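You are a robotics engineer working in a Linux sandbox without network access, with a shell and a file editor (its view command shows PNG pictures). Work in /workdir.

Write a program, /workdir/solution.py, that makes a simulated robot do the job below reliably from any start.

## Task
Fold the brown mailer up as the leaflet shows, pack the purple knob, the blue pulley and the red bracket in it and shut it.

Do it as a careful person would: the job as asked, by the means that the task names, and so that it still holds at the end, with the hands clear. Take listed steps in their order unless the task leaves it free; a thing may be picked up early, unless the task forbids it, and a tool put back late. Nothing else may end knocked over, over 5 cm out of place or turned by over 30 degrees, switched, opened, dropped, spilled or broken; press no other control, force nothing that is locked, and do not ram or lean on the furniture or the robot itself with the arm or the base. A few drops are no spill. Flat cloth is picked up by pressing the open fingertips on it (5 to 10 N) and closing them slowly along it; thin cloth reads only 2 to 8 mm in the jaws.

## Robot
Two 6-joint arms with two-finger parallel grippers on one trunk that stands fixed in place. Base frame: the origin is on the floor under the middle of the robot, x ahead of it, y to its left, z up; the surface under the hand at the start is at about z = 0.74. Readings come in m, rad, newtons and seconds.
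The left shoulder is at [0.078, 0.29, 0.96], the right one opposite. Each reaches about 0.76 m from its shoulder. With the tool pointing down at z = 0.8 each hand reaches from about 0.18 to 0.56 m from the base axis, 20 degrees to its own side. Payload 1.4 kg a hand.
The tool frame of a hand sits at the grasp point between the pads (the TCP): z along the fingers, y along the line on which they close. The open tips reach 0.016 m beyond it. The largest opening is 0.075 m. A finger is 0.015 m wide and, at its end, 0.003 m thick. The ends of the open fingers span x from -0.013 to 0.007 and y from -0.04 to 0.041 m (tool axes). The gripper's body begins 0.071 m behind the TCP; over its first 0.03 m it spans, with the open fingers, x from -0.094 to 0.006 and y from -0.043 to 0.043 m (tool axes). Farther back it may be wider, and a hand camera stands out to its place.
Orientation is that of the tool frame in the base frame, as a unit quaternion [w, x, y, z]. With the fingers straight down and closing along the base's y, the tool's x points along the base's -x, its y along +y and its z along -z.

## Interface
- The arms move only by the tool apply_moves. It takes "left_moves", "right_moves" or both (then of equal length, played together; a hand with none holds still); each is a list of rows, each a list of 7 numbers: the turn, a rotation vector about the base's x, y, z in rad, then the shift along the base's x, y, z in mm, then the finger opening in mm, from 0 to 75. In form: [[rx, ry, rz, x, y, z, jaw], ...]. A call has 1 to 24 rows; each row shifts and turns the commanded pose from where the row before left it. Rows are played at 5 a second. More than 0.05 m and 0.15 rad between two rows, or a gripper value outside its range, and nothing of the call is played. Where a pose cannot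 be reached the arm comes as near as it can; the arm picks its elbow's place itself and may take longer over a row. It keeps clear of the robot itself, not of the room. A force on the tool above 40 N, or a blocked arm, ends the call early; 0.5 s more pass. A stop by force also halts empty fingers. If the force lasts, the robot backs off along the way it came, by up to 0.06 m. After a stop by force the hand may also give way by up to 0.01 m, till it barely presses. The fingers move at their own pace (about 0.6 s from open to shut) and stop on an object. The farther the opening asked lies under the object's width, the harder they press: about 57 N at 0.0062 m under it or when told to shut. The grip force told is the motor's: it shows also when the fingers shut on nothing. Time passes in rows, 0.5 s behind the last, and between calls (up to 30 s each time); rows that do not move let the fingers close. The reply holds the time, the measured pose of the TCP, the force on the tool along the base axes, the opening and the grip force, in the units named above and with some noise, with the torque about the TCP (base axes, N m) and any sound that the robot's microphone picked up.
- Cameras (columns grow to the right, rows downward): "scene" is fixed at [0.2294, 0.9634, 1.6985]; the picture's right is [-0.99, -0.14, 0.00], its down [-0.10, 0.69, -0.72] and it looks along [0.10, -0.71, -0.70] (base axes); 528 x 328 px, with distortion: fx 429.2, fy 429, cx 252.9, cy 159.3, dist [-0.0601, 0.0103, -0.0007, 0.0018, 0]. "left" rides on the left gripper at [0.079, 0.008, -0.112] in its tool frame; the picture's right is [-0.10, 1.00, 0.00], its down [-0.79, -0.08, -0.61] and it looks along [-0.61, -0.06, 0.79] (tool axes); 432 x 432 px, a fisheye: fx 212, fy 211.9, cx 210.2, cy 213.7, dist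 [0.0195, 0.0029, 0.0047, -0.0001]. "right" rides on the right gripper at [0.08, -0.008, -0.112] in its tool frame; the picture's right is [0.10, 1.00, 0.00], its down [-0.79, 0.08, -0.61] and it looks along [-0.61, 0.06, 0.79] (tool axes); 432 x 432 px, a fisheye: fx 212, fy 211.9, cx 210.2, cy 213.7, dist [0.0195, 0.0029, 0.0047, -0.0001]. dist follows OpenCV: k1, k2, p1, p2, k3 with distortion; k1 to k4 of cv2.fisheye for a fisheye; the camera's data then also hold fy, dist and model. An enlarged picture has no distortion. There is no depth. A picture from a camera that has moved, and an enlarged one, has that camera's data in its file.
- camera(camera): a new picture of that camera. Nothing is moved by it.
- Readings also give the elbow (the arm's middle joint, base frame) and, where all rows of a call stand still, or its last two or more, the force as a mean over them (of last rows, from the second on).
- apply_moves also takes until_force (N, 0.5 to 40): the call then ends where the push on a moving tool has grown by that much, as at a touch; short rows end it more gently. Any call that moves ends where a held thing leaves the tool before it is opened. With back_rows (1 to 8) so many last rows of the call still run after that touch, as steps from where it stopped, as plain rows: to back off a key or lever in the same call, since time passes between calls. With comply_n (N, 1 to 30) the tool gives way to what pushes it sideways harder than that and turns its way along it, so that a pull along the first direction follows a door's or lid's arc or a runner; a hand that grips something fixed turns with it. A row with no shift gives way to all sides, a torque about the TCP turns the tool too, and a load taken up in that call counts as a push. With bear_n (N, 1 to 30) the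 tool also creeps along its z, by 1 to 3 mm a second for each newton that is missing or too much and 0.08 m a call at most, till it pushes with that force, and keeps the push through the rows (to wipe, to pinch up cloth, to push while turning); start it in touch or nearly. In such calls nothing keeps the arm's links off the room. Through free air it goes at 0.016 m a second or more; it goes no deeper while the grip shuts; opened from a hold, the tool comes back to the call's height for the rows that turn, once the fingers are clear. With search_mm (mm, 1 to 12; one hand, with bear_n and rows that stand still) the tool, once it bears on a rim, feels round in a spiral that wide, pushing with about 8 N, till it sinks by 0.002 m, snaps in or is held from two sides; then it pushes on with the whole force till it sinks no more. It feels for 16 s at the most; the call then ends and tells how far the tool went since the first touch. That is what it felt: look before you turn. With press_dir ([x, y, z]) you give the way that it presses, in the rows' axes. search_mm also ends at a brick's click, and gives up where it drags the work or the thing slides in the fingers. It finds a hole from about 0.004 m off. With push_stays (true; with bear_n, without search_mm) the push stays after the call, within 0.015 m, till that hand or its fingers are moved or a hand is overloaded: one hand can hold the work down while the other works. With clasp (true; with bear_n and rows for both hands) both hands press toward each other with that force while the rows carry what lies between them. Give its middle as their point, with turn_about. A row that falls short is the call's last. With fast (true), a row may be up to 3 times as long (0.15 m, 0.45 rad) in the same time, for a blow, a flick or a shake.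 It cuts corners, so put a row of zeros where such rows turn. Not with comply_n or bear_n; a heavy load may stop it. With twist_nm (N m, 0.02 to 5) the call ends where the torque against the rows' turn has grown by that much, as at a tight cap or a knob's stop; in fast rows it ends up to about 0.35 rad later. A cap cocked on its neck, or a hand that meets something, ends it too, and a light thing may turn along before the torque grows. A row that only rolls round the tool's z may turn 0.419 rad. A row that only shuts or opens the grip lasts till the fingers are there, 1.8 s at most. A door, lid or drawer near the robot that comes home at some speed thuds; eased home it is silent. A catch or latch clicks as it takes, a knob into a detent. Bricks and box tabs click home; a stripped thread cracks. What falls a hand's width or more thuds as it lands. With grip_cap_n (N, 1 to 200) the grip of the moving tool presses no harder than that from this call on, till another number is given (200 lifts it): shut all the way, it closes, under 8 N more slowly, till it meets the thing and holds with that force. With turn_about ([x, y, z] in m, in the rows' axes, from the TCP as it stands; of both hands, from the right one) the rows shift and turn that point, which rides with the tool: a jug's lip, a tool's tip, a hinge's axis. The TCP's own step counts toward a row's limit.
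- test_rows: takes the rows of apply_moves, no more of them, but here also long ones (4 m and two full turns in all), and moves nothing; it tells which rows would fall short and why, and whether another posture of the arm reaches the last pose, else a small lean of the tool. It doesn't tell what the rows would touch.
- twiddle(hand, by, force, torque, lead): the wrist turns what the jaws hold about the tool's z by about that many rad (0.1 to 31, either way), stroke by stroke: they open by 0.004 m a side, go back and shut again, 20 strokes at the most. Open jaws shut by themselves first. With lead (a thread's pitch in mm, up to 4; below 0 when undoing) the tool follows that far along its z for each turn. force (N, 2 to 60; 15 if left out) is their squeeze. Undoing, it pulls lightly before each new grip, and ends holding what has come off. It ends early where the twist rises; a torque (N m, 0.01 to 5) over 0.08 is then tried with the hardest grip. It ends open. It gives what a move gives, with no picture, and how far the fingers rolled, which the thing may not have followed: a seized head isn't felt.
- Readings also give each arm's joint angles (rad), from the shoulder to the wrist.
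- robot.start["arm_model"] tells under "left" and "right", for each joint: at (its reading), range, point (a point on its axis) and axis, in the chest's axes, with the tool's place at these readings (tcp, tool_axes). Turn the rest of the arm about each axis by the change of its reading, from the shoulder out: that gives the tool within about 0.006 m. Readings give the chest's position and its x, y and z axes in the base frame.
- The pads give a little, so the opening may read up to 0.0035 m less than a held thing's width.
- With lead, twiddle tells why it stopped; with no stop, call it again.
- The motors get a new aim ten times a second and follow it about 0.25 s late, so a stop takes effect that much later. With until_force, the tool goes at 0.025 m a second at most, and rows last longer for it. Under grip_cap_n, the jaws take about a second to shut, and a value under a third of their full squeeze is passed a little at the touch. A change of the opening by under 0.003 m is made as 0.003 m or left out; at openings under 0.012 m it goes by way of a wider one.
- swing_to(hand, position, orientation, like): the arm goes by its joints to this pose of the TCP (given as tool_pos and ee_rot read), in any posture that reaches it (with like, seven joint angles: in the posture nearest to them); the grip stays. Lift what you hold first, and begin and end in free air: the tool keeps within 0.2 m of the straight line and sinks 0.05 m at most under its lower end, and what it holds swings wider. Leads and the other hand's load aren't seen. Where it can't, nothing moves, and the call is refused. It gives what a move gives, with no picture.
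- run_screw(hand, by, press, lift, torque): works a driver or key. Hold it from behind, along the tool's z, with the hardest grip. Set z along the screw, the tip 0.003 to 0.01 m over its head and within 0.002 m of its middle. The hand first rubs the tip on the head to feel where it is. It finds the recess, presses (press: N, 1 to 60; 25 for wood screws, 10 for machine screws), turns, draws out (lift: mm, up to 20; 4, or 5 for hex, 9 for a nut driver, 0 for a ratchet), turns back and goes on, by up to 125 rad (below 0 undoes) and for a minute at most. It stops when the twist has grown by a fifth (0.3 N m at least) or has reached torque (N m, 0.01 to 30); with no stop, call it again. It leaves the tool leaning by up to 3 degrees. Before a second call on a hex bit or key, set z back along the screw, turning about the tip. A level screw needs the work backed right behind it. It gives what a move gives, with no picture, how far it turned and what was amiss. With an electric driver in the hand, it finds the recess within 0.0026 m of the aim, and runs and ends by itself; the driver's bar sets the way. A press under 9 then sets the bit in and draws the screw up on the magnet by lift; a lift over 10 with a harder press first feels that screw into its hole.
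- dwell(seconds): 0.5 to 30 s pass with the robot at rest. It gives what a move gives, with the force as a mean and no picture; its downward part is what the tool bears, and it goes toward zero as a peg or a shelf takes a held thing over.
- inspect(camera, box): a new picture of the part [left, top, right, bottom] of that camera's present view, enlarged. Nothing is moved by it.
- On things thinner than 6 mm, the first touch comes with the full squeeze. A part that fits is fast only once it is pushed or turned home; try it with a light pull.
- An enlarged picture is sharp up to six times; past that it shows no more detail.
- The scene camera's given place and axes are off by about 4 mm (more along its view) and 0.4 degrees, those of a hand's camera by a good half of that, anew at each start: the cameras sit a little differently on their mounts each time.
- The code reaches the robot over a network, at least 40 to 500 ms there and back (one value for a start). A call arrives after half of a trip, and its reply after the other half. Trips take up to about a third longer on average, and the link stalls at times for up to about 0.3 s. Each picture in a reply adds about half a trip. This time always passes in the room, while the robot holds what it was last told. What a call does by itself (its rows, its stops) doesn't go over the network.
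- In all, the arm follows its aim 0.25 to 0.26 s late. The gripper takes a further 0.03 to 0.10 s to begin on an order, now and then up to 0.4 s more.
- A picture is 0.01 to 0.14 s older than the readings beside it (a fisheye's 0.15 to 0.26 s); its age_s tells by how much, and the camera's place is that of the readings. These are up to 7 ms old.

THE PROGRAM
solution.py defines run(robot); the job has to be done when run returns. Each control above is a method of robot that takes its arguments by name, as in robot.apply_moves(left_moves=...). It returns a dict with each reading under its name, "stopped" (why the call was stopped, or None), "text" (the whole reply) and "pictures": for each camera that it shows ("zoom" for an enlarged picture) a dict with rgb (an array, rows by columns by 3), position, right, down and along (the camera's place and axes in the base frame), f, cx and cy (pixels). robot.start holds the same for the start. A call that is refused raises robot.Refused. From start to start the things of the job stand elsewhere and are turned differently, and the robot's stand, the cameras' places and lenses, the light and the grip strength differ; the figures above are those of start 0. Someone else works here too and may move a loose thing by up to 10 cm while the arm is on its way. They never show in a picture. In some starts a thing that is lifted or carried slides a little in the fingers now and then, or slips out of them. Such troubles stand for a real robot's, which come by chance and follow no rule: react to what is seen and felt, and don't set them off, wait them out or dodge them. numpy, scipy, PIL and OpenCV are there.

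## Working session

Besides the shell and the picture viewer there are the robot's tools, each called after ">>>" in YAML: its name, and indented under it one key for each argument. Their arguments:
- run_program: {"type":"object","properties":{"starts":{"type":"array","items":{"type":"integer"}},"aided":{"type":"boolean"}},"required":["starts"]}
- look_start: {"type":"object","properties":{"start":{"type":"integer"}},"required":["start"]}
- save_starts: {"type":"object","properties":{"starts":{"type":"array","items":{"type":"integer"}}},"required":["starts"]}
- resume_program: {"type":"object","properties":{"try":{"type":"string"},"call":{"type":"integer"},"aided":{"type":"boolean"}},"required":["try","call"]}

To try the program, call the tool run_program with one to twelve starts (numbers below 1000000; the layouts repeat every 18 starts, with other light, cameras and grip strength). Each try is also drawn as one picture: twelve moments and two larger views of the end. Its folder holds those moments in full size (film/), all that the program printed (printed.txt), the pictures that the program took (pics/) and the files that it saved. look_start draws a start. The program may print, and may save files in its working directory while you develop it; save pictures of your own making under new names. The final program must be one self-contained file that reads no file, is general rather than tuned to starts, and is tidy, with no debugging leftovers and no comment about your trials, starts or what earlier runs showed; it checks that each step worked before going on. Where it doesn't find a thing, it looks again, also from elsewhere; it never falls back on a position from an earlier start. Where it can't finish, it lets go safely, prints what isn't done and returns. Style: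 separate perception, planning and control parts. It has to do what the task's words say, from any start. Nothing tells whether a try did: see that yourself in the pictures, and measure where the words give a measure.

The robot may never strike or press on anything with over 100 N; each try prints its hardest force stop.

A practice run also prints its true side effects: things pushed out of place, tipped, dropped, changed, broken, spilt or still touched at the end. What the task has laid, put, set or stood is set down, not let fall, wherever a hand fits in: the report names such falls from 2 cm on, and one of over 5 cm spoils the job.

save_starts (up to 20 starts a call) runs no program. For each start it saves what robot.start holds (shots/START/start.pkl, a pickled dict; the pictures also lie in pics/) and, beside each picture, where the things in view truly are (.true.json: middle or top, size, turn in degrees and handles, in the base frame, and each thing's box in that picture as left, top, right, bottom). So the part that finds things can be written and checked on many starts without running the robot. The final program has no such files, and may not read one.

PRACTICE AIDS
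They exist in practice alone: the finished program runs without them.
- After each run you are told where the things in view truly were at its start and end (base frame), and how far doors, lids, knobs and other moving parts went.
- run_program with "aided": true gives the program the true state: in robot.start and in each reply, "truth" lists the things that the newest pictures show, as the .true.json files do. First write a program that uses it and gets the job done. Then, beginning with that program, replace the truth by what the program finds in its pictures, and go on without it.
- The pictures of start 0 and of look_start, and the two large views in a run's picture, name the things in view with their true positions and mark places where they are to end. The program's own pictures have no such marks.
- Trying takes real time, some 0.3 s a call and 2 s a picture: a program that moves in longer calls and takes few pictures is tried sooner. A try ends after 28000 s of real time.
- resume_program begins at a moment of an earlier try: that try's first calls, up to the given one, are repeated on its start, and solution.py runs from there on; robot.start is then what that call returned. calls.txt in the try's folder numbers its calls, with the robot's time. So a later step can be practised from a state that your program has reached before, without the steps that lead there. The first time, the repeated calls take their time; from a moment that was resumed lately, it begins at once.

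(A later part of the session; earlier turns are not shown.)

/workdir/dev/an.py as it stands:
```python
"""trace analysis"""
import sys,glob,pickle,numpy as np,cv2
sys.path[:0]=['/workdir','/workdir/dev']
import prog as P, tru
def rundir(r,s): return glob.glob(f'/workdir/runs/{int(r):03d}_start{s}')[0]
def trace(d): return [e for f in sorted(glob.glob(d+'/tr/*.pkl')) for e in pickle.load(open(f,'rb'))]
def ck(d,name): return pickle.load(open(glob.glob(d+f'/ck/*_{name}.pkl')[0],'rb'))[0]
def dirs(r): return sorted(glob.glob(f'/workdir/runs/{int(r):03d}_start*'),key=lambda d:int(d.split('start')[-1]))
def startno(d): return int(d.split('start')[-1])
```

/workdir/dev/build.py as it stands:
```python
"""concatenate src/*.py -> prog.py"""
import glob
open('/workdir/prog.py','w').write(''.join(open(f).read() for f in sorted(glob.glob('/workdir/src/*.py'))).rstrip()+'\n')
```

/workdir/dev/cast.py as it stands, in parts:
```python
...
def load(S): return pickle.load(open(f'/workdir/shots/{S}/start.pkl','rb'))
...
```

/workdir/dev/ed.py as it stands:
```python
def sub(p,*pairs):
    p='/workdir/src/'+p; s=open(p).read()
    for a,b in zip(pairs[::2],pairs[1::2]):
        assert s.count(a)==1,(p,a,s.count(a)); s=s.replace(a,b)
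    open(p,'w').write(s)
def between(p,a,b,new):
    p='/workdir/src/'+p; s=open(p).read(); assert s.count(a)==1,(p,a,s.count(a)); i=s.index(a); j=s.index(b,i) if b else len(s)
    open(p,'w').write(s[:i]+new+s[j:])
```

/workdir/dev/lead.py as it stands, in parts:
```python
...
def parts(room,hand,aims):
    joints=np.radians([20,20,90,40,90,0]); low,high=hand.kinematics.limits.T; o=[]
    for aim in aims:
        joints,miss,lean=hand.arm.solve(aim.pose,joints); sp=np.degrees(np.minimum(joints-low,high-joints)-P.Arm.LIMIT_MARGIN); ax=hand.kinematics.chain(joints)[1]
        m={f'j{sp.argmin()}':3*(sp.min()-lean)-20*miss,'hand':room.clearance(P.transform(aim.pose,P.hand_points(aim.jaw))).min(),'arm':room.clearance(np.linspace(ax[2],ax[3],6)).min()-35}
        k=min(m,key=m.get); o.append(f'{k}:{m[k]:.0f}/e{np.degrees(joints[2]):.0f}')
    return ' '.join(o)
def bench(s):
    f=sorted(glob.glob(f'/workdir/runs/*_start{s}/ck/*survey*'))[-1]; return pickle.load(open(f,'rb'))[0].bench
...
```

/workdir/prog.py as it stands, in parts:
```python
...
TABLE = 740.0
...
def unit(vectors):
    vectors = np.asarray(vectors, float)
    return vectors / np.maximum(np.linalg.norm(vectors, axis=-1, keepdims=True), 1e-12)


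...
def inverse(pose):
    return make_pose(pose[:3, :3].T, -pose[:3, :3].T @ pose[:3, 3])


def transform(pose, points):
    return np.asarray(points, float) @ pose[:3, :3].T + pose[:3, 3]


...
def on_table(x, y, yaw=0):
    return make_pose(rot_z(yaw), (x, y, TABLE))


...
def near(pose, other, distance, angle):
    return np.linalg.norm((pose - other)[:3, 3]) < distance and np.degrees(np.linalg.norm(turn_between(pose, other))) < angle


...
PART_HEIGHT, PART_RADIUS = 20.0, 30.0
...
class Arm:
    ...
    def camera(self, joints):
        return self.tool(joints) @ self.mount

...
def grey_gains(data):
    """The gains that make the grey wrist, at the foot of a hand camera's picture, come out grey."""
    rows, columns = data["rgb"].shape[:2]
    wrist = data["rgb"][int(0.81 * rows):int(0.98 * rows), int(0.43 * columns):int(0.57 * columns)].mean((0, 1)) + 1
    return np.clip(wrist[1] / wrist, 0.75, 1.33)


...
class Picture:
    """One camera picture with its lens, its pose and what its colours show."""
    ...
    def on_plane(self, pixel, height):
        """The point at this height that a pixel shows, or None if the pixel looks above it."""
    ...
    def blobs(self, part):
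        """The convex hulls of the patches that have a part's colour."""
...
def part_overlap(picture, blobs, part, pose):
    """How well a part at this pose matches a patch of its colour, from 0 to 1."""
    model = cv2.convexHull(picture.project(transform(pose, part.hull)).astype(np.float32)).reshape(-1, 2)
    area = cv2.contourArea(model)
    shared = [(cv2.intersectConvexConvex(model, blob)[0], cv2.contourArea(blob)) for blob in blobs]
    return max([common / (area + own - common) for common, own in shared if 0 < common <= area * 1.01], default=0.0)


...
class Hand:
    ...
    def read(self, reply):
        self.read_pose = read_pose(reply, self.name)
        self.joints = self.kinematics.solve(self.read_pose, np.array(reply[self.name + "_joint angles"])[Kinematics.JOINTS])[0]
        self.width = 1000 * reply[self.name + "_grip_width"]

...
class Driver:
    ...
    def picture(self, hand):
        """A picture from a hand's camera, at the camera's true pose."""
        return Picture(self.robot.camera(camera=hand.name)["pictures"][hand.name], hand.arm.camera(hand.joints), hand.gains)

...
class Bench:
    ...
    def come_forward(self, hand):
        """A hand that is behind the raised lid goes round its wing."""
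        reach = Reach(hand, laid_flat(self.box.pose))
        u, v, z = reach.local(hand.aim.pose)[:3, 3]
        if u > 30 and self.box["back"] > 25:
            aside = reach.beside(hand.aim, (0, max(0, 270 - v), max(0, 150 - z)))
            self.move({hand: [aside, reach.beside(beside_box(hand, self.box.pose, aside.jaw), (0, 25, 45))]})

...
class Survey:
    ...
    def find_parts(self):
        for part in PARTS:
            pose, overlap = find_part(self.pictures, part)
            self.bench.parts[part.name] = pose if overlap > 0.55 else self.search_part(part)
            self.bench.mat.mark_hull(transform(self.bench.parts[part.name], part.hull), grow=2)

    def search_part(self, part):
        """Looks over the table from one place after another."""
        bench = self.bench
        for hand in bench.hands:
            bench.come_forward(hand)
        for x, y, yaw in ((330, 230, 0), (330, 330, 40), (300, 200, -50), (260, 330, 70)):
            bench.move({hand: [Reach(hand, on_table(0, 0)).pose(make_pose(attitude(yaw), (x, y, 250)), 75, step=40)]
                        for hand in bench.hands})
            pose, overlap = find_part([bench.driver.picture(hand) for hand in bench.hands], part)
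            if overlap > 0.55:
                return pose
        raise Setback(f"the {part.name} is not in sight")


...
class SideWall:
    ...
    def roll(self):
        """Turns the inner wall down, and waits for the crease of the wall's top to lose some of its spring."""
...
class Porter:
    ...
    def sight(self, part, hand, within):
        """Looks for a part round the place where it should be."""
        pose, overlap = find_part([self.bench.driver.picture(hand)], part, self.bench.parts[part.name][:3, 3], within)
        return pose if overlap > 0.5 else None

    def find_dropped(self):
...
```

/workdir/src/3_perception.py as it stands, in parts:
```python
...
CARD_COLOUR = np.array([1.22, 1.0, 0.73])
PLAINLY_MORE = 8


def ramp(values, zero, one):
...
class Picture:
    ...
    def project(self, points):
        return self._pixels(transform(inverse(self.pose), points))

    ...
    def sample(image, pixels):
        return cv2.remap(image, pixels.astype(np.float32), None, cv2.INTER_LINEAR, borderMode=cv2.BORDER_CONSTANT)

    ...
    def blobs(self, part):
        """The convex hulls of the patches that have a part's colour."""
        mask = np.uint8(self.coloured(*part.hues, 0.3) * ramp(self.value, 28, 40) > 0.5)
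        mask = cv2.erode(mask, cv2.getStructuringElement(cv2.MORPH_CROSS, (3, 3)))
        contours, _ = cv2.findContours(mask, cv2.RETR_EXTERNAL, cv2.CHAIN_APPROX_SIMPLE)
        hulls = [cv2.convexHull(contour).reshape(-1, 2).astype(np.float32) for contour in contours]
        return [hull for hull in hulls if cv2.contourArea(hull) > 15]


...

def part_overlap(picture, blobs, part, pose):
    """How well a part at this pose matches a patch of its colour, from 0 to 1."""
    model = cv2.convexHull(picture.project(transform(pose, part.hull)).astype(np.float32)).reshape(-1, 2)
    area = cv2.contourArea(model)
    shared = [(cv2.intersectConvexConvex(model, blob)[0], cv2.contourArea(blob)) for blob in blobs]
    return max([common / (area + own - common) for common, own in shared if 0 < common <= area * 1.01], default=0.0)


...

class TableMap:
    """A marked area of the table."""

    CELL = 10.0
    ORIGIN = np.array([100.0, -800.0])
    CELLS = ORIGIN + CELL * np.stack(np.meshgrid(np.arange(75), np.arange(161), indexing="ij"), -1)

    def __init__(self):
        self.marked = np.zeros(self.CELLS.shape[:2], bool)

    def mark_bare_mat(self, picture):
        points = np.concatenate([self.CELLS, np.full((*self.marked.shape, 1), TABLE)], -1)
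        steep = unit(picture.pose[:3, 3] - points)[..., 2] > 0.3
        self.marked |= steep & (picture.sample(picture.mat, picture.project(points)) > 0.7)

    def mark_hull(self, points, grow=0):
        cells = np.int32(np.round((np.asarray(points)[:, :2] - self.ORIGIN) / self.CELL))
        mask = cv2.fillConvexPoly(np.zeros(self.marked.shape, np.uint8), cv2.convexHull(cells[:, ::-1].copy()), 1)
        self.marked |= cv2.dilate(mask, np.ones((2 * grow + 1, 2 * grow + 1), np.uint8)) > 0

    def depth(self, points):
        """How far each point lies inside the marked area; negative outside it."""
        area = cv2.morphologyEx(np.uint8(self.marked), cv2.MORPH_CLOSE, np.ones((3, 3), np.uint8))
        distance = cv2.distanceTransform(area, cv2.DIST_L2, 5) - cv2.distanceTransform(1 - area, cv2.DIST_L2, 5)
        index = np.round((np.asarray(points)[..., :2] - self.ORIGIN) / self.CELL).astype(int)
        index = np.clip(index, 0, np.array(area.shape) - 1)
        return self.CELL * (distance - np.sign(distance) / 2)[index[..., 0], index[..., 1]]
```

View /workdir/view/a.png

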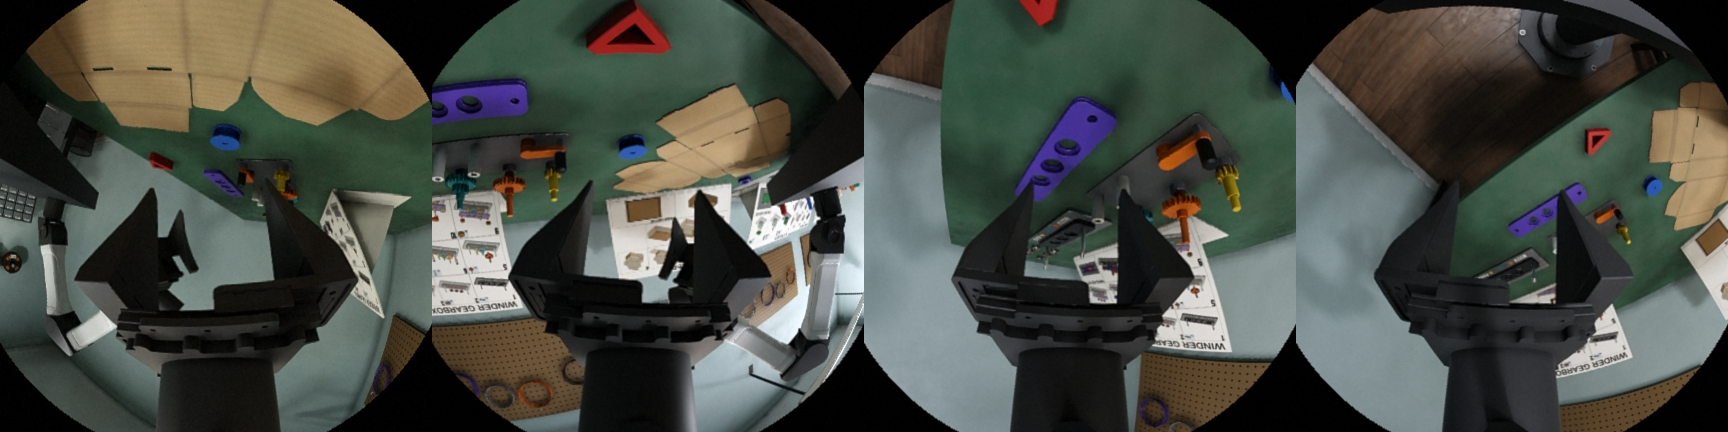

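```bash
cd /workdir && cat > dev/cands.py <<'E'
"""survey pictures of recorded runs -> /tmp/surveys.pkl"""
import sys,pickle,glob,os,numpy as np
sys.path[:0]=['/workdir','/workdir/dev']
import prog as P
def pictures(d,upto=None):
    c=sorted(glob.glob(d+'/ck/*_survey.pkl'))
    if not c or not os.path.exists(d+'/rec/0005.pkl'): return None
    job,n=pickle.load(open(c[0],'rb')); hands={h.name:h for h in job.bench.hands}; out=[]; last=None; truth={}; gains={}
    for k in range(1,(upto or n)+1):
        name,kw,r=pickle.load(open(f'{d}/rec/{k:04d}.pkl','rb'))
        if isinstance(r,str): continue
        for t in r.get('truth',[]): truth.setdefault(t['name'],t)
        if 'left_tool_pos' in r: last=r
        if name=='camera' and kw['camera']!='scene' and last is not None:
            h=hands[kw['camera']]; h.read(last); data=r['pictures'][h.name]
            out.append((k,data,h.arm.camera(h.joints),gains.setdefault(h.name,P.grey_gains(data))))
    return out,truth,job.bench.box.pose
if __name__=='__main__':
    R={}
    for d in sorted(glob.glob('/workdir/runs/06[3-9]_*')):
        try: x=pictures(d)
        except Exception as e: print(d,e); continue
        if x: R[os.path.basename(d)]=x
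    pickle.dump(R,open('/tmp/surveys.pkl','wb')); print(len(R),sorted({int(k.split('start')[1])%18 for k in R}))
E
python3 dev/cands.py && cat > /tmp/c2.py <<'E'
import sys,pickle,numpy as np,cv2
sys.path[:0]=['/workdir','/workdir/dev']
import prog as P
from scipy.optimize import minimize
np.set_printoptions(precision=2,suppress=True,linewidth=220)
R=pickle.load(open('/tmp/surveys.pkl','rb')); T=[];F=[]
for key,(raw,truth,pose) in R.items():
    pics=[P.Picture(d,p,g) for k,d,p,g in raw]; m=truth['brown mailer']; Tb=P.on_table(1000*m['centre'][0],1000*m['centre'][1],m['yaw']+90); toB=pose@P.inverse(Tb)
    for part in P.PARTS:
        if part.name not in truth: print(key,part.name,'never in view'); continue
        true=P.transform(toB,1000*np.array(truth[part.name]['centre']))[:2]
        views=[(p,p.blobs(part)) for p in pics]
        ov=lambda g:np.array([P.part_overlap(p,b,part,P.on_table(*g)) for p,b in views])
        places=[p.on_plane(b.mean(0),750) for p,bs in views for b in bs]; places=[q[:2] for q in places if q is not None and 120<q[0]<720 and abs(q[1])<720]
        cost=lambda g:-np.sum(ov(g)**2); places.sort(key=lambda q:cost((*q,0))); done=[]
        for q in places:
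            if any(np.linalg.norm(q-x)<35 for x in done) or len(done)>3: continue
            done.append(q); fits=[]
            for yaw in ((0,) if part.grips is None else (0,90,180,270)):
                f=np.r_[q,yaw]; fits.append(minimize(cost,f,method='Nelder-Mead',options=dict(initial_simplex=np.vstack([f,f+np.diag([6,6,15])]),xatol=.5,fatol=3e-3)))
            g=min(fits,key=lambda f:f.fun).x; o=np.sort(ov(g))[::-1]
            (T if np.linalg.norm(g[:2]-true)<20 else F).append((key,part.name[:4],g[:2].round(),o[:7]))
pickle.dump((T,F),open('/tmp/TF.pkl','wb'))
T.sort(key=lambda t:t[3][0]); F.sort(key=lambda t:-t[3][0])
for t in T[:12]: print('T',*t)
print(len(T),len(F))
for t in F[:22]: print('F',*t)
E
time python3 /tmp/c2.py
```

```text
51 [0, 1, 2, 3, 4, 5, 6, 7, 8, 9, 10, 11, 12, 13, 14, 15, 16, 17]
T 067_start23 red  [ 518. -268.] [0.66 0.66 0.64 0.61 0.58 0.48 0.47]
T 066_start5 red  [ 516. -263.] [0.68 0.65 0.62 0.61 0.58 0.55 0.53]
T 068_start41 red  [ 512. -259.] [0.68 0.67 0.67 0.65 0.65 0.61 0.55]
T 066_start3 red  [ 372. -232.] [0.68 0.63 0.61 0.56 0.53 0.46 0.07]
T 065_start5 red  [ 516. -263.] [0.69 0.63 0.62 0.61 0.58 0.56 0.55]
T 067_start21 red  [ 375. -235.] [0.73 0.67 0.66 0.6  0.59 0.48 0.08]
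T 067_start33 purp [201. 530.] [0.73 0.73 0.45 0.37 0.22 0.   0.  ]
T 066_start16 red  [ 218. -186.] [0.73 0.73 0.72 0.67 0.63 0.26 0.05]
T 068_start51 purp [189. 554.] [0.74 0.72 0.47 0.42 0.25 0.   0.  ]
T 066_start14 red  [ 454. -223.] [0.74 0.73 0.73 0.71 0.69 0.67 0.62]
T 066_start15 purp [198. 546.] [0.74 0.73 0.48 0.4  0.27 0.   0.  ]
T 068_start52 red  [ 218. -201.] [0.75 0.73 0.71 0.64 0.61 0.24 0.06]
159 173
F 066_start7 red  [443. 729.] [0.88 0.44 0.   0.   0.   0.   0.  ]
F 068_start41 red  [501. 711.] [0.84 0.37 0.   0.   0.   0.   0.  ]
F 067_start23 red  [447. 680.] [0.82 0.59 0.   0.   0.   0.   0.  ]
F 065_start5 red  [473. 697.] [0.81 0.71 0.   0.   0.   0.   0.  ]
F 066_start5 red  [493. 701.] [0.8  0.77 0.   0.   0.   0.   0.  ]
F 067_start25 red  [447. 732.] [0.8  0.51 0.   0.   0.   0.   0.  ]
F 065_start1 red  [444. 729.] [0.79 0.58 0.   0.   0.   0.   0.  ]
F 068_start53 red  [497. 716.] [0.76 0.   0.   0.   0.   0.   0.  ]
F 066_start27 purp [ 320. -385.] [0.74 0.49 0.38 0.27 0.   0.   0.  ]
F 066_start27 purp [ 320. -384.] [0.74 0.49 0.38 0.27 0.   0.   0.  ]
F 066_start13 purp [ 374. -434.] [0.73 0.47 0.42 0.28 0.   0.   0.  ]
F 066_start5 purp [ 324. -548.] [0.72 0.48 0.39 0.24 0.   0.   0.  ]
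F 066_start5 purp [ 325. -548.] [0.72 0.48 0.39 0.24 0.   0.   0.  ]
F 066_start14 purp [ 323. -377.] [0.72 0.51 0.42 0.36 0.   0.   0.  ]
F 066_start16 purp [ 272. -375.] [0.72 0.55 0.42 0.33 0.   0.   0.  ]
F 066_start14 purp [ 323. -377.] [0.72 0.51 0.42 0.36 0.   0.   0.  ]
F 068_start52 purp [ 274. -398.] [0.72 0.53 0.42 0.32 0.   0.   0.  ]
F 068_start42 purp [ 317. -393.] [0.72 0.49 0.39 0.29 0.   0.   0.  ]
F 065_start13 purp [ 374. -426.] [0.72 0.49 0.41 0.29 0.   0.   0.  ]
F 067_start21 purp [ 373. -423.] [0.71 0.52 0.44 0.35 0.   0.   0.  ]
F 065_start5 purp [ 324. -539.] [0.71 0.49 0.42 0.24 0.   0.   0.  ]
F 066_start7 purp [ 266. -478.] [0.71 0.52 0.44 0.31 0.   0.   0.  ]
real	0m48.412s
user	0m48.592s
sys	0m0.753s
```

```bash
cd /workdir && python3 - <<'E'
import sys; sys.path.insert(0,'dev')
from ed import *
sub('3_perception.py','''        """The convex hulls of the patches that have a part's colour."""
''','''        """The convex hulls of the patches that have a part's colour and lie on the mat or on card."""
        def on_ground(hull):
            rim = np.linspace(hull, np.roll(hull, 1, 0), 4).reshape(-1, 2)
            return self.sample(ground, (rim + 5 * unit(rim - rim.mean(0)))[None]).mean() > 0.4

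        ground = np.maximum(self.mat, self.card)
''','if cv2.contourArea(hull) > 15]','if cv2.contourArea(hull) > 15 and on_ground(hull)]')
between('3_perception.py','def part_overlap(','class TableMap:','''def part_support(picture, blobs, part, pose):
    """How well a picture bears out a part at this pose: up to 1, and below 0 where the patch is a larger thing's."""
    model = cv2.convexHull(picture.project(transform(pose, part.hull)).astype(np.float32)).reshape(-1, 2)
    area = cv2.contourArea(model)
    shared = [(cv2.intersectConvexConvex(model, blob)[0], cv2.contourArea(blob)) for blob in blobs]
    common, own = max([pair for pair in shared if pair[0] <= area * 1.01], default=(0, 0))
    if common <= 0:
        return 0.0
    return -0.6 * common / area if own > 1.6 * area else (common / (area + own - common)) ** 2


def find_part(pictures, part, enough, near=None, within=1e9):
    """The pose of a part that lies at table height, or None unless the pictures give it enough support."""
    views = [(picture, picture.blobs(part)) for picture in pictures]
    yaws = (0,) if part.grips is None else range(0, 360, 40)

    def cost(guess):
        return -sum(part_support(picture, blobs, part, on_table(*guess)) for picture, blobs in views)

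    places = [picture.on_plane(blob.mean(0), TABLE + PART_HEIGHT / 2) for picture, blobs in views for blob in blobs]
    places = [place[:2] for place in places if place is not None and 120 < place[0] < 720 and abs(place[1]) < 720]
    places = [place for place in places if near is None or np.linalg.norm(place - near[:2]) < within]
    if not places:
        return None
    place = min(places, key=lambda spot: cost((*spot, 0)))
    fits = []
    for yaw in yaws:
        first = np.r_[place, yaw]
        simplex = np.vstack([first, first + np.diag([6, 6, 15])])
        fits.append(minimize(cost, first, method="Nelder-Mead", options={"initial_simplex": simplex, "xatol": 0.3, "fatol": 1e-3}))
    best = min(fits, key=lambda fit: fit.fun)
    return on_table(*best.x) if -best.fun > enough else None


''')
sub('3_perception.py','PLAINLY_MORE = 8\n','PLAINLY_MORE = 8\nONE_SIGHTING, SEVERAL_SIGHTINGS = 0.25, 0.85\n')
sub('6_bench.py','''            pose, overlap = find_part(self.pictures, part)
            self.bench.parts[part.name] = pose if overlap > 0.55 else self.search_part(part)
''','''            pose = find_part(self.pictures, part, SEVERAL_SIGHTINGS)
            self.bench.parts[part.name] = self.search_part(part) if pose is None else pose
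''')
sub('7_steps.py','''        pose, overlap = find_part([self.bench.driver.picture(hand)], part, self.bench.parts[part.name][:3, 3], within)
        return pose if overlap > 0.5 else None
''','''        return find_part([self.bench.driver.picture(hand)], part, ONE_SIGHTING, self.bench.parts[part.name][:3, 3], within)
''')
sub('6_bench.py','''        bench = self.bench
        for hand in bench.hands:
            bench.come_forward(hand)
        for x, y, yaw''','''        bench, pictures = self.bench, []
        for hand in bench.hands:
            bench.come_forward(hand)
        for x, y, yaw''','''            pose, overlap = find_part([bench.driver.picture(hand) for hand in bench.hands], part)
            if overlap > 0.55:
''','''            pictures += [bench.driver.picture(hand) for hand in bench.hands]
            pose = find_part(pictures, part, SEVERAL_SIGHTINGS)
            if pose is not None:
''')
E
python3 dev/build.py; grep -n "def unit" -A3 prog.py; cat > /tmp/c3.py <<'E'
import sys,pickle,numpy as np,cv2
sys.path[:0]=['/workdir','/workdir/dev']
import prog as P
from scipy.optimize import minimize
np.set_printoptions(precision=2,suppress=True,linewidth=220)
R=pickle.load(open('/tmp/surveys.pkl','rb')); T=[];F=[]
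for key,(raw,truth,pose) in R.items():
    pics=[P.Picture(d,p,g) for k,d,p,g in raw]; m=truth['brown mailer']; Tb=P.on_table(1000*m['centre'][0],1000*m['centre'][1],m['yaw']+90); toB=pose@P.inverse(Tb)
    for part in P.PARTS:
        true=P.transform(toB,1000*np.array(truth[part.name]['centre']))[:2]
        got=P.find_part(pics,part,P.SEVERAL_SIGHTINGS)
        if got is None or np.linalg.norm(got[:2,3]-true)>8: print('BAD',key,part.name,true,None if got is None else got[:2,3])
        views=[(p,p.blobs(part)) for p in pics]
        ov=lambda g:np.array([P.part_support(p,b,part,P.on_table(*g)) for p,b in views])
        places=[p.on_plane(b.mean(0),750) for p,bs in views for b in bs]; places=[q[:2] for q in places if q is not None and 120<q[0]<720 and abs(q[1])<720]
        cost=lambda g:-np.sum(ov(g)); places.sort(key=lambda q:cost((*q,0))); done=[]
        for q in places:
            if any(np.linalg.norm(q-x)<35 for x in done) or len(done)>3: continue
            done.append(q); fits=[]
            for yaw in ((0,) if part.grips is None else (0,90,180,270)):
                f=np.r_[q,yaw]; fits.append(minimize(cost,f,method='Nelder-Mead',options=dict(initial_simplex=np.vstack([f,f+np.diag([6,6,15])]),xatol=.5,fatol=3e-3)))
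            g=min(fits,key=lambda f:f.fun).x; o=ov(g); o=np.sort(o[o!=0])[::-1]
            (T if np.linalg.norm(g[:2]-true)<20 else F).append((key,part.name[:4],g[:2].round(),o.sum().round(2),o))
T.sort(key=lambda t:t[3]); F.sort(key=lambda t:-t[3])
for t in T[:8]: print('T',*t)
print(len(T),len(F),'true with negative',sum((t[4]<0).any() for t in T))
for t in F[:8]: print('F',*t)
E
time python3 /tmp/c3.py
```

```text
38:def unit(vectors):
39-    vectors = np.asarray(vectors, float)
40-    return vectors / np.maximum(np.linalg.norm(vectors, axis=-1, keepdims=True), 1e-12)
41-
BAD 066_start14 red bracket [ 458.45 -205.9 ] [ 454.73 -222.87]
T 067_start33 purp [201. 530.] 1.45 [0.54 0.53 0.2  0.13 0.05]
T 068_start51 purp [189. 554.] 1.52 [0.54 0.52 0.22 0.17 0.06]
T 066_start15 purp [198. 546.] 1.56 [0.55 0.54 0.24 0.16 0.08]
T 065_start2 red  [ 341. -387.] 1.99 [0.58 0.45 0.36 0.36 0.2  0.04]
T 066_start3 red  [ 372. -232.] 2.04 [0.47 0.4  0.37 0.32 0.28 0.21 0.  ]
T 065_start17 blue [ 271. -320.] 2.17 [0.81 0.6  0.25 0.25 0.18 0.08]
T 065_start17 blue [ 271. -320.] 2.17 [0.81 0.61 0.25 0.25 0.18 0.08]
T 068_start48 purp [614. 227.] 2.24 [0.73 0.63 0.31 0.28 0.12 0.1  0.07]
159 72 true with negative 0
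F 066_start7 red  [443. 729.] 0.98 [0.78 0.2 ]
F 067_start25 red  [446. 727.] 0.62 [0.62]
F 068_start53 red  [497. 716.] 0.57 [0.57]
F 066_start8 purp [ 285. -375.] 0.03 [ 0.1   0.1   0.04  0.03 -0.05 -0.19]
F 065_start0 purp [ 276. -284.] 0.01 [0.01 0.   0.   0.  ]
F 065_start9 purp [ 328. -294.] 0.01 [ 0.01  0.   -0.  ]
F 066_start27 purp [ 325. -288.] 0.01 [ 0.01  0.    0.   -0.  ]
F 068_start49 purp [ 370. -358.] 0.01 [0.01 0.   0.   0.  ]
real	0m54.980s
user	0m55.049s
sys	0m1.159s
```

```bash
cd /workdir && python3 - <<'E'
import sys,pickle,glob; sys.path.insert(0,'dev')
from ed import *
sub('3_perception.py','abs(place[1]) < 720','abs(place[1]) < 680')
d=glob.glob('runs/066_start14')[0]; last=None
for k in range(1,70):
    name,kw,r=pickle.load(open(f'{d}/rec/{k:04d}.pkl','rb'))
    for t in r.get('truth',[]):
        if t['name']=='red bracket' and (t['centre'],t['yaw'])!=last: last=(t['centre'],t['yaw']); print(k,name,last)
E
python3 dev/build.py; python3 dev/pt.py 68 41 150 262 | cut -c1-210
```

```text
1 camera ([0.459, -0.208, 0.75], 30.0)
59 apply_moves ([0.459, -0.209, 0.75], 30.0)
61 apply_moves ([0.559, -0.229, 0.787], 45.0)
63 apply_moves ([0.557, -0.229, 0.75], 45.0)
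65 apply_moves ([0.558, -0.229, 0.75], 45.0)
151 208s fork_front:1725 T(434,-49,-37) d[15,-7,9,0,4,-2] F7/14 B93/84 wR-11/-2 be-15/-26 beR-13/-20 |L e0,-2,9 r2 w2.6 |R e3,-2,-5 r1 w2.1
153 213s fold_front:1702 T(403,-40,-2) d[8,-10,0,0,0,-2] F88 B85 wR2/-2 |L e3,-3,6 r2 w2.6 |R e1,-4,-2 r3 w2.1
155 215s fold_front:1703 T(403,-39,-2) d[8,-9,0,0,0,-2] wR-12/0 |L e4,-2,6 r2 w2.6 |R e1,-4,-2 r2 w2.1
157 218s fold_front:1704 T(403,-39,-1) d[8,-9,0,0,0,-1] wR-4/0 |L e4,-2,6 r2 w2.6 |R e-3,0,-2 r6 w29.9
   # 157 STEP folding the front wall True
157 218s folding the front wall T(403,-39,-1) d[8,-9,0,0,0,-1]
159 221s hold_mailer:1895 T(404,-39,-1) d[9,-9,0,0,0,-1] |L e4,-2,6 r2 w2.6 |R e-1,0,1 r0 w29.9
160 221s LOOK hold_mailer:1895 T(404,-39,-1) d[6,-11,0,0,0,0] L-0/-8 be-13/-26 fit 162 0.82
162 223s hold_mailer:1900 T(404,-40,-1) d[7,-12,0,0,0,0] |L e0,-1,0 r0 w2.6
164 228s fold_ear:1777 T(404,-40,-1) d[7,-12,0,0,0,0] |L e0,-1,0 r0 w2.6 |R e-5,-1,-2 r1 w0.0
166 232s fold_ear:1778 T(405,-39,-1) d[8,-11,0,0,0,1] feR171/152 |L e0,-1,0 r0 w2.6 |R e-6,-1,-1 r1 w0.0
169 236s fold_ear:1780 T(405,-39,-1) d[8,-11,0,0,0,0] feR98/90 |L e0,-1,0 r0 w2.6 |R e0,1,3 r1 w0.0
171 241s fold_ear:1777 T(405,-39,-1) d[8,-11,0,0,0,0] |L e0,-1,0 r0 w2.6 |R e-2,1,2 r0 w0.0
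173 246s fold_ear:1778 T(399,-14,3) d[1,14,0,0,0,4] B92 beR56/160 |L e-9,19,0 r5 w2.6 |R e23,-16,5 r6 w0.0
176 256s fold_ear:1780 T(394,-18,-0) d[-4,10,0,0,0,1] B88 beR31/90 |L e-10,19,0 r5 w2.6 |R e1,0,0 r0 w0.0
178 261s fold_ears:1791 T(394,-18,-0) d[-4,10,0,0,0,1] |L e-10,19,0 r5 w2.6 |R e-1,1,3 r1 w0.0
179 261s LOOK fold_ears:1791 T(394,-18,-0) d[6,-8,0,0,0,-1] B88/94 L-0/-9 feR97/90 be-13/-25 beR31/90 fit 141 0.82
181 266s lift_flap:1815 T(391,-18,-0) d[-1,-9,-1,0,-1,0] F64 B83/94 be-10/-25 |L e2,-1,1 r1 w2.6 |R e-5,2,-3 r0 w0.0
183 268s lift_flap:1816 T(391,-18,-0) d[-1,-9,-1,0,-1,0] |L e2,-1,1 r1 w2.6 |R e2,0,0 r0 w0.0
185 270s lift_flap:1817 T(395,-22,-0) d[7,-13,1,0,0,0] F88 B66/94 oR18/28 tR11/0 iR10/0 beR34/90 |L e1,-2,0 r1 w2.6 |R e-7,0,-5 r1 w0.0
187 272s lift_flap:1818 T(395,-22,-0) d[7,-13,1,0,0,0] B58/94 oR35/46 beR50/90 |L e1,-2,0 r1 w2.6 |R e-6,0,-3 r1 w0.0
189 276s lift_flap:1819 T(395,-22,-0) d[7,-12,0,0,0,0] B65/94 oR14/18 tR1 iR1 |L e1,-1,0 r1 w2.6 |R e-1,0,2 r0 w0.0
191 279s lift_flap:1820 T(395,-21,-0) d[7,-12,0,0,0,-1] |L e2,-1,-1 r1 w2.6 |R e0,1,3 r1 w0.0
192 279s LOOK lift_flap:1820 T(395,-21,-0) d[7,-11,0,0,0,0] L-0/-6 feR97/90 beR50/29 fit 134 0.93
196 287s nudge_back:1920 T(395,-21,-0) d[6,-11,0,0,0,0] beR31 |L e2,-1,-1 r1 w2.6 |R e-2,2,-2 r1 w0.0
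198 291s nudge_back:1921 T(395,-21,-0) d[6,-11,0,0,0,0] B92/85 wR-0/-7 beR28 |L e2,-1,-1 r1 w2.6 |R e-8,1,-4 r2 w0.0
200 293s nudge_back:1922 T(395,-21,-0) d[6,-11,-1,1,-1,0] B84 |L e2,-1,-1 r1 w2.6 |R e-2,-1,1 r0 w0.0
202 296s square_walls:1929 T(395,-21,-0) d[6,-11,0,0,0,0] |L e2,-1,-1 r1 w2.6 |R e-3,0,0 r0 w0.0
203 296s LOOK square_walls:1929 T(395,-21,-0) d[6,-12,0,0,0,0] wR-0/-6 feR97/90 fit 127 0.89
205 303s nudge_back:1920 T(395,-21,-0) d[6,-12,0,0,0,0] |L e2,-1,0 r1 w2.6 |R e-4,1,-4 r1 w0.0
207 305s nudge_back:1921 T(395,-21,-1) d[6,-12,0,0,0,0] B94/88 |L e2,-1,0 r0 w2.6 |R e-8,1,-3 r1 w0.0
209 308s nudge_back:1922 T(395,-21,-0) d[6,-12,-1,1,-1,0] B85 |L e2,-1,0 r0 w2.6 |R e-2,-1,1 r0 w0.0
211 311s square_walls:1929 T(395,-21,-0) d[6,-12,0,0,0,0] |L e2,-1,0 r0 w2.6 |R e-3,1,0 r0 w0.0
212 311s LOOK square_walls:1929 T(395,-21,-0) d[6,-12,0,0,0,0] feR97/90 fit 118 0.88
214 317s raise_straight_flap:1826 T(398,-18,1) d[9,-8,0,0,0,2] B72/85 tR6/0 iR5/0 |L e2,0,0 r1 w2.6 |R e0,-10,-5 r3 w0.0
216 321s raise_straight_flap:1827 T(397,-18,1) d[8,-8,0,0,0,1] B56/85 oR81/90 tR9/0 iR8/0 be-7/-11 beR84/29 |L e2,0,0 r1 w2.6 |R e-3,0,1 r0 w0.0
218 324s raise_straight_flap:1829 T(397,-18,1) d[8,-8,0,0,0,1] B60/85 oR91 tR16/90 iR69/0 feR111/90 beR96/29 |L e2,1,0 r1 w2.6 |R e-3,1,7 r2 w64.2
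220 327s roll:1850 T(397,-18,1) d[8,-8,0,0,0,1] tR-0/90 iR99/60 feR156/90 |L e2,1,0 r1 w2.6 |R e0,7,34 r3 w36.9
   # 223 apply_moves stop stopped in row 6 (right hand): the force on the tool passed its limit at 44 N (the readings are from after the stop); the commanded pose is now the measured one heard None 
223 338s seat_tabs:1856 T(398,-17,1) d[8,-8,0,0,0,1] B64/85 tR12/90 iR88/60 feR104/90 beR93/29 |L e0,0,0 r0 w2.6 |R e0,0,0 r0 w45.5
   # 223 SETBACK Setback('stopped in row 6 (right hand): the force on the tool passed its limit at 44 N (the readings are from after the stop); the commanded pose is now the measured one')
225 341s withdraw:1436 T(398,-17,1) d[9,-8,0,0,0,1] oR49/90 iR58 feR97/90 beR67/29 |R e-1,1,-5 r0 w57.2
227 343s withdraw:1436 T(416,-20,-2) d[26,-10,0,0,0,-1] F52/88 |L e0,1,0 r0 w29.6
229 347s take_stock:1453 T(416,-20,-2) d[27,-10,0,0,0,-1] |L e-2,1,-4 r1 w29.6 |R e-1,1,-8 r1 w57.2
233 348s LOOK take_stock:1453 T(416,-20,-2) d[4,-9,0,0,0,0] tR12/45 iR58/27 feR97/89 beR66/28 fit 251 0.90
235 358s hold_mailer:1895 T(416,-20,-2) d[4,-9,0,0,0,0] |R e1,0,-1 r0 w57.2
236 358s LOOK hold_mailer:1895 T(416,-20,-2) d[5,-8,0,0,0,0] tR12/44 iR58/26 feR97/89 beR66/29 fit 138 0.89
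238 363s take_front_wall:1960 T(416,-20,-2) d[5,-8,0,0,0,0] |L e1,-1,1 r0 w40.8
240 365s take_front_wall:1961 T(415,-19,-2) d[4,-8,0,0,0,0] |L e-2,-2,-3 r1 w2.3
242 368s hold_mailer:1900 T(417,-20,-2) d[5,-8,0,0,0,0] F88 |L e3,1,-1 r1 w2.3
244 374s nudge_back:1920 T(417,-20,-2) d[5,-8,0,0,0,0] |L e3,1,-1 r1 w2.3 |R e-2,1,-5 r2 w0.0
246 377s nudge_back:1921 T(417,-21,-2) d[6,-9,-3,2,-2,0] B85 L4/0 wR2 |L e3,1,-1 r1 w2.3 |R e-4,0,-6 r1 w0.0
248 379s nudge_back:1922 T(416,-22,-2) d[5,-10,-3,2,-1,0] B82/85 L0 |L e3,1,-1 r1 w2.3 |R e1,-2,0 r0 w0.0
250 383s square_walls:1929 T(416,-20,-2) d[5,-8,0,0,0,0] |L e3,1,-1 r1 w2.3 |R e0,0,0 r0 w0.0
251 383s LOOK square_walls:1929 T(416,-20,-2) d[6,-12,0,0,0,0] tR12/44 iR58/26 feR97/89 beR68/29 fit 109 0.68
253 389s nudge_back:1920 T(416,-20,-2) d[6,-12,0,0,0,0] |L e3,1,-1 r1 w2.3 |R e-3,0,-5 r1 w0.0
255 392s nudge_back:1921 T(416,-20,-2) d[6,-12,0,0,0,0] B92 L4/0 beR65/29 |L e3,1,-1 r1 w2.3 |R e-3,0,-3 r1 w0.0
257 394s nudge_back:1922 T(417,-21,-2) d[7,-13,-4,2,-1,0] B85/89 L-0 beR61/29 |L e3,1,-1 r1 w2.3 |R e0,-1,1 r1 w0.0
259 397s square_walls:1929 T(416,-20,-2) d[6,-12,0,0,0,0] |L e4,1,-1 r1 w2.3 |R e0,0,1 r0 w0.0
260 397s LOOK square_walls:1929 T(416,-20,-2) d[6,-10,0,0,0,0] L1/-5 tR12/44 iR58/26 feR97/89 beR61/28 fit 129 0.76
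```

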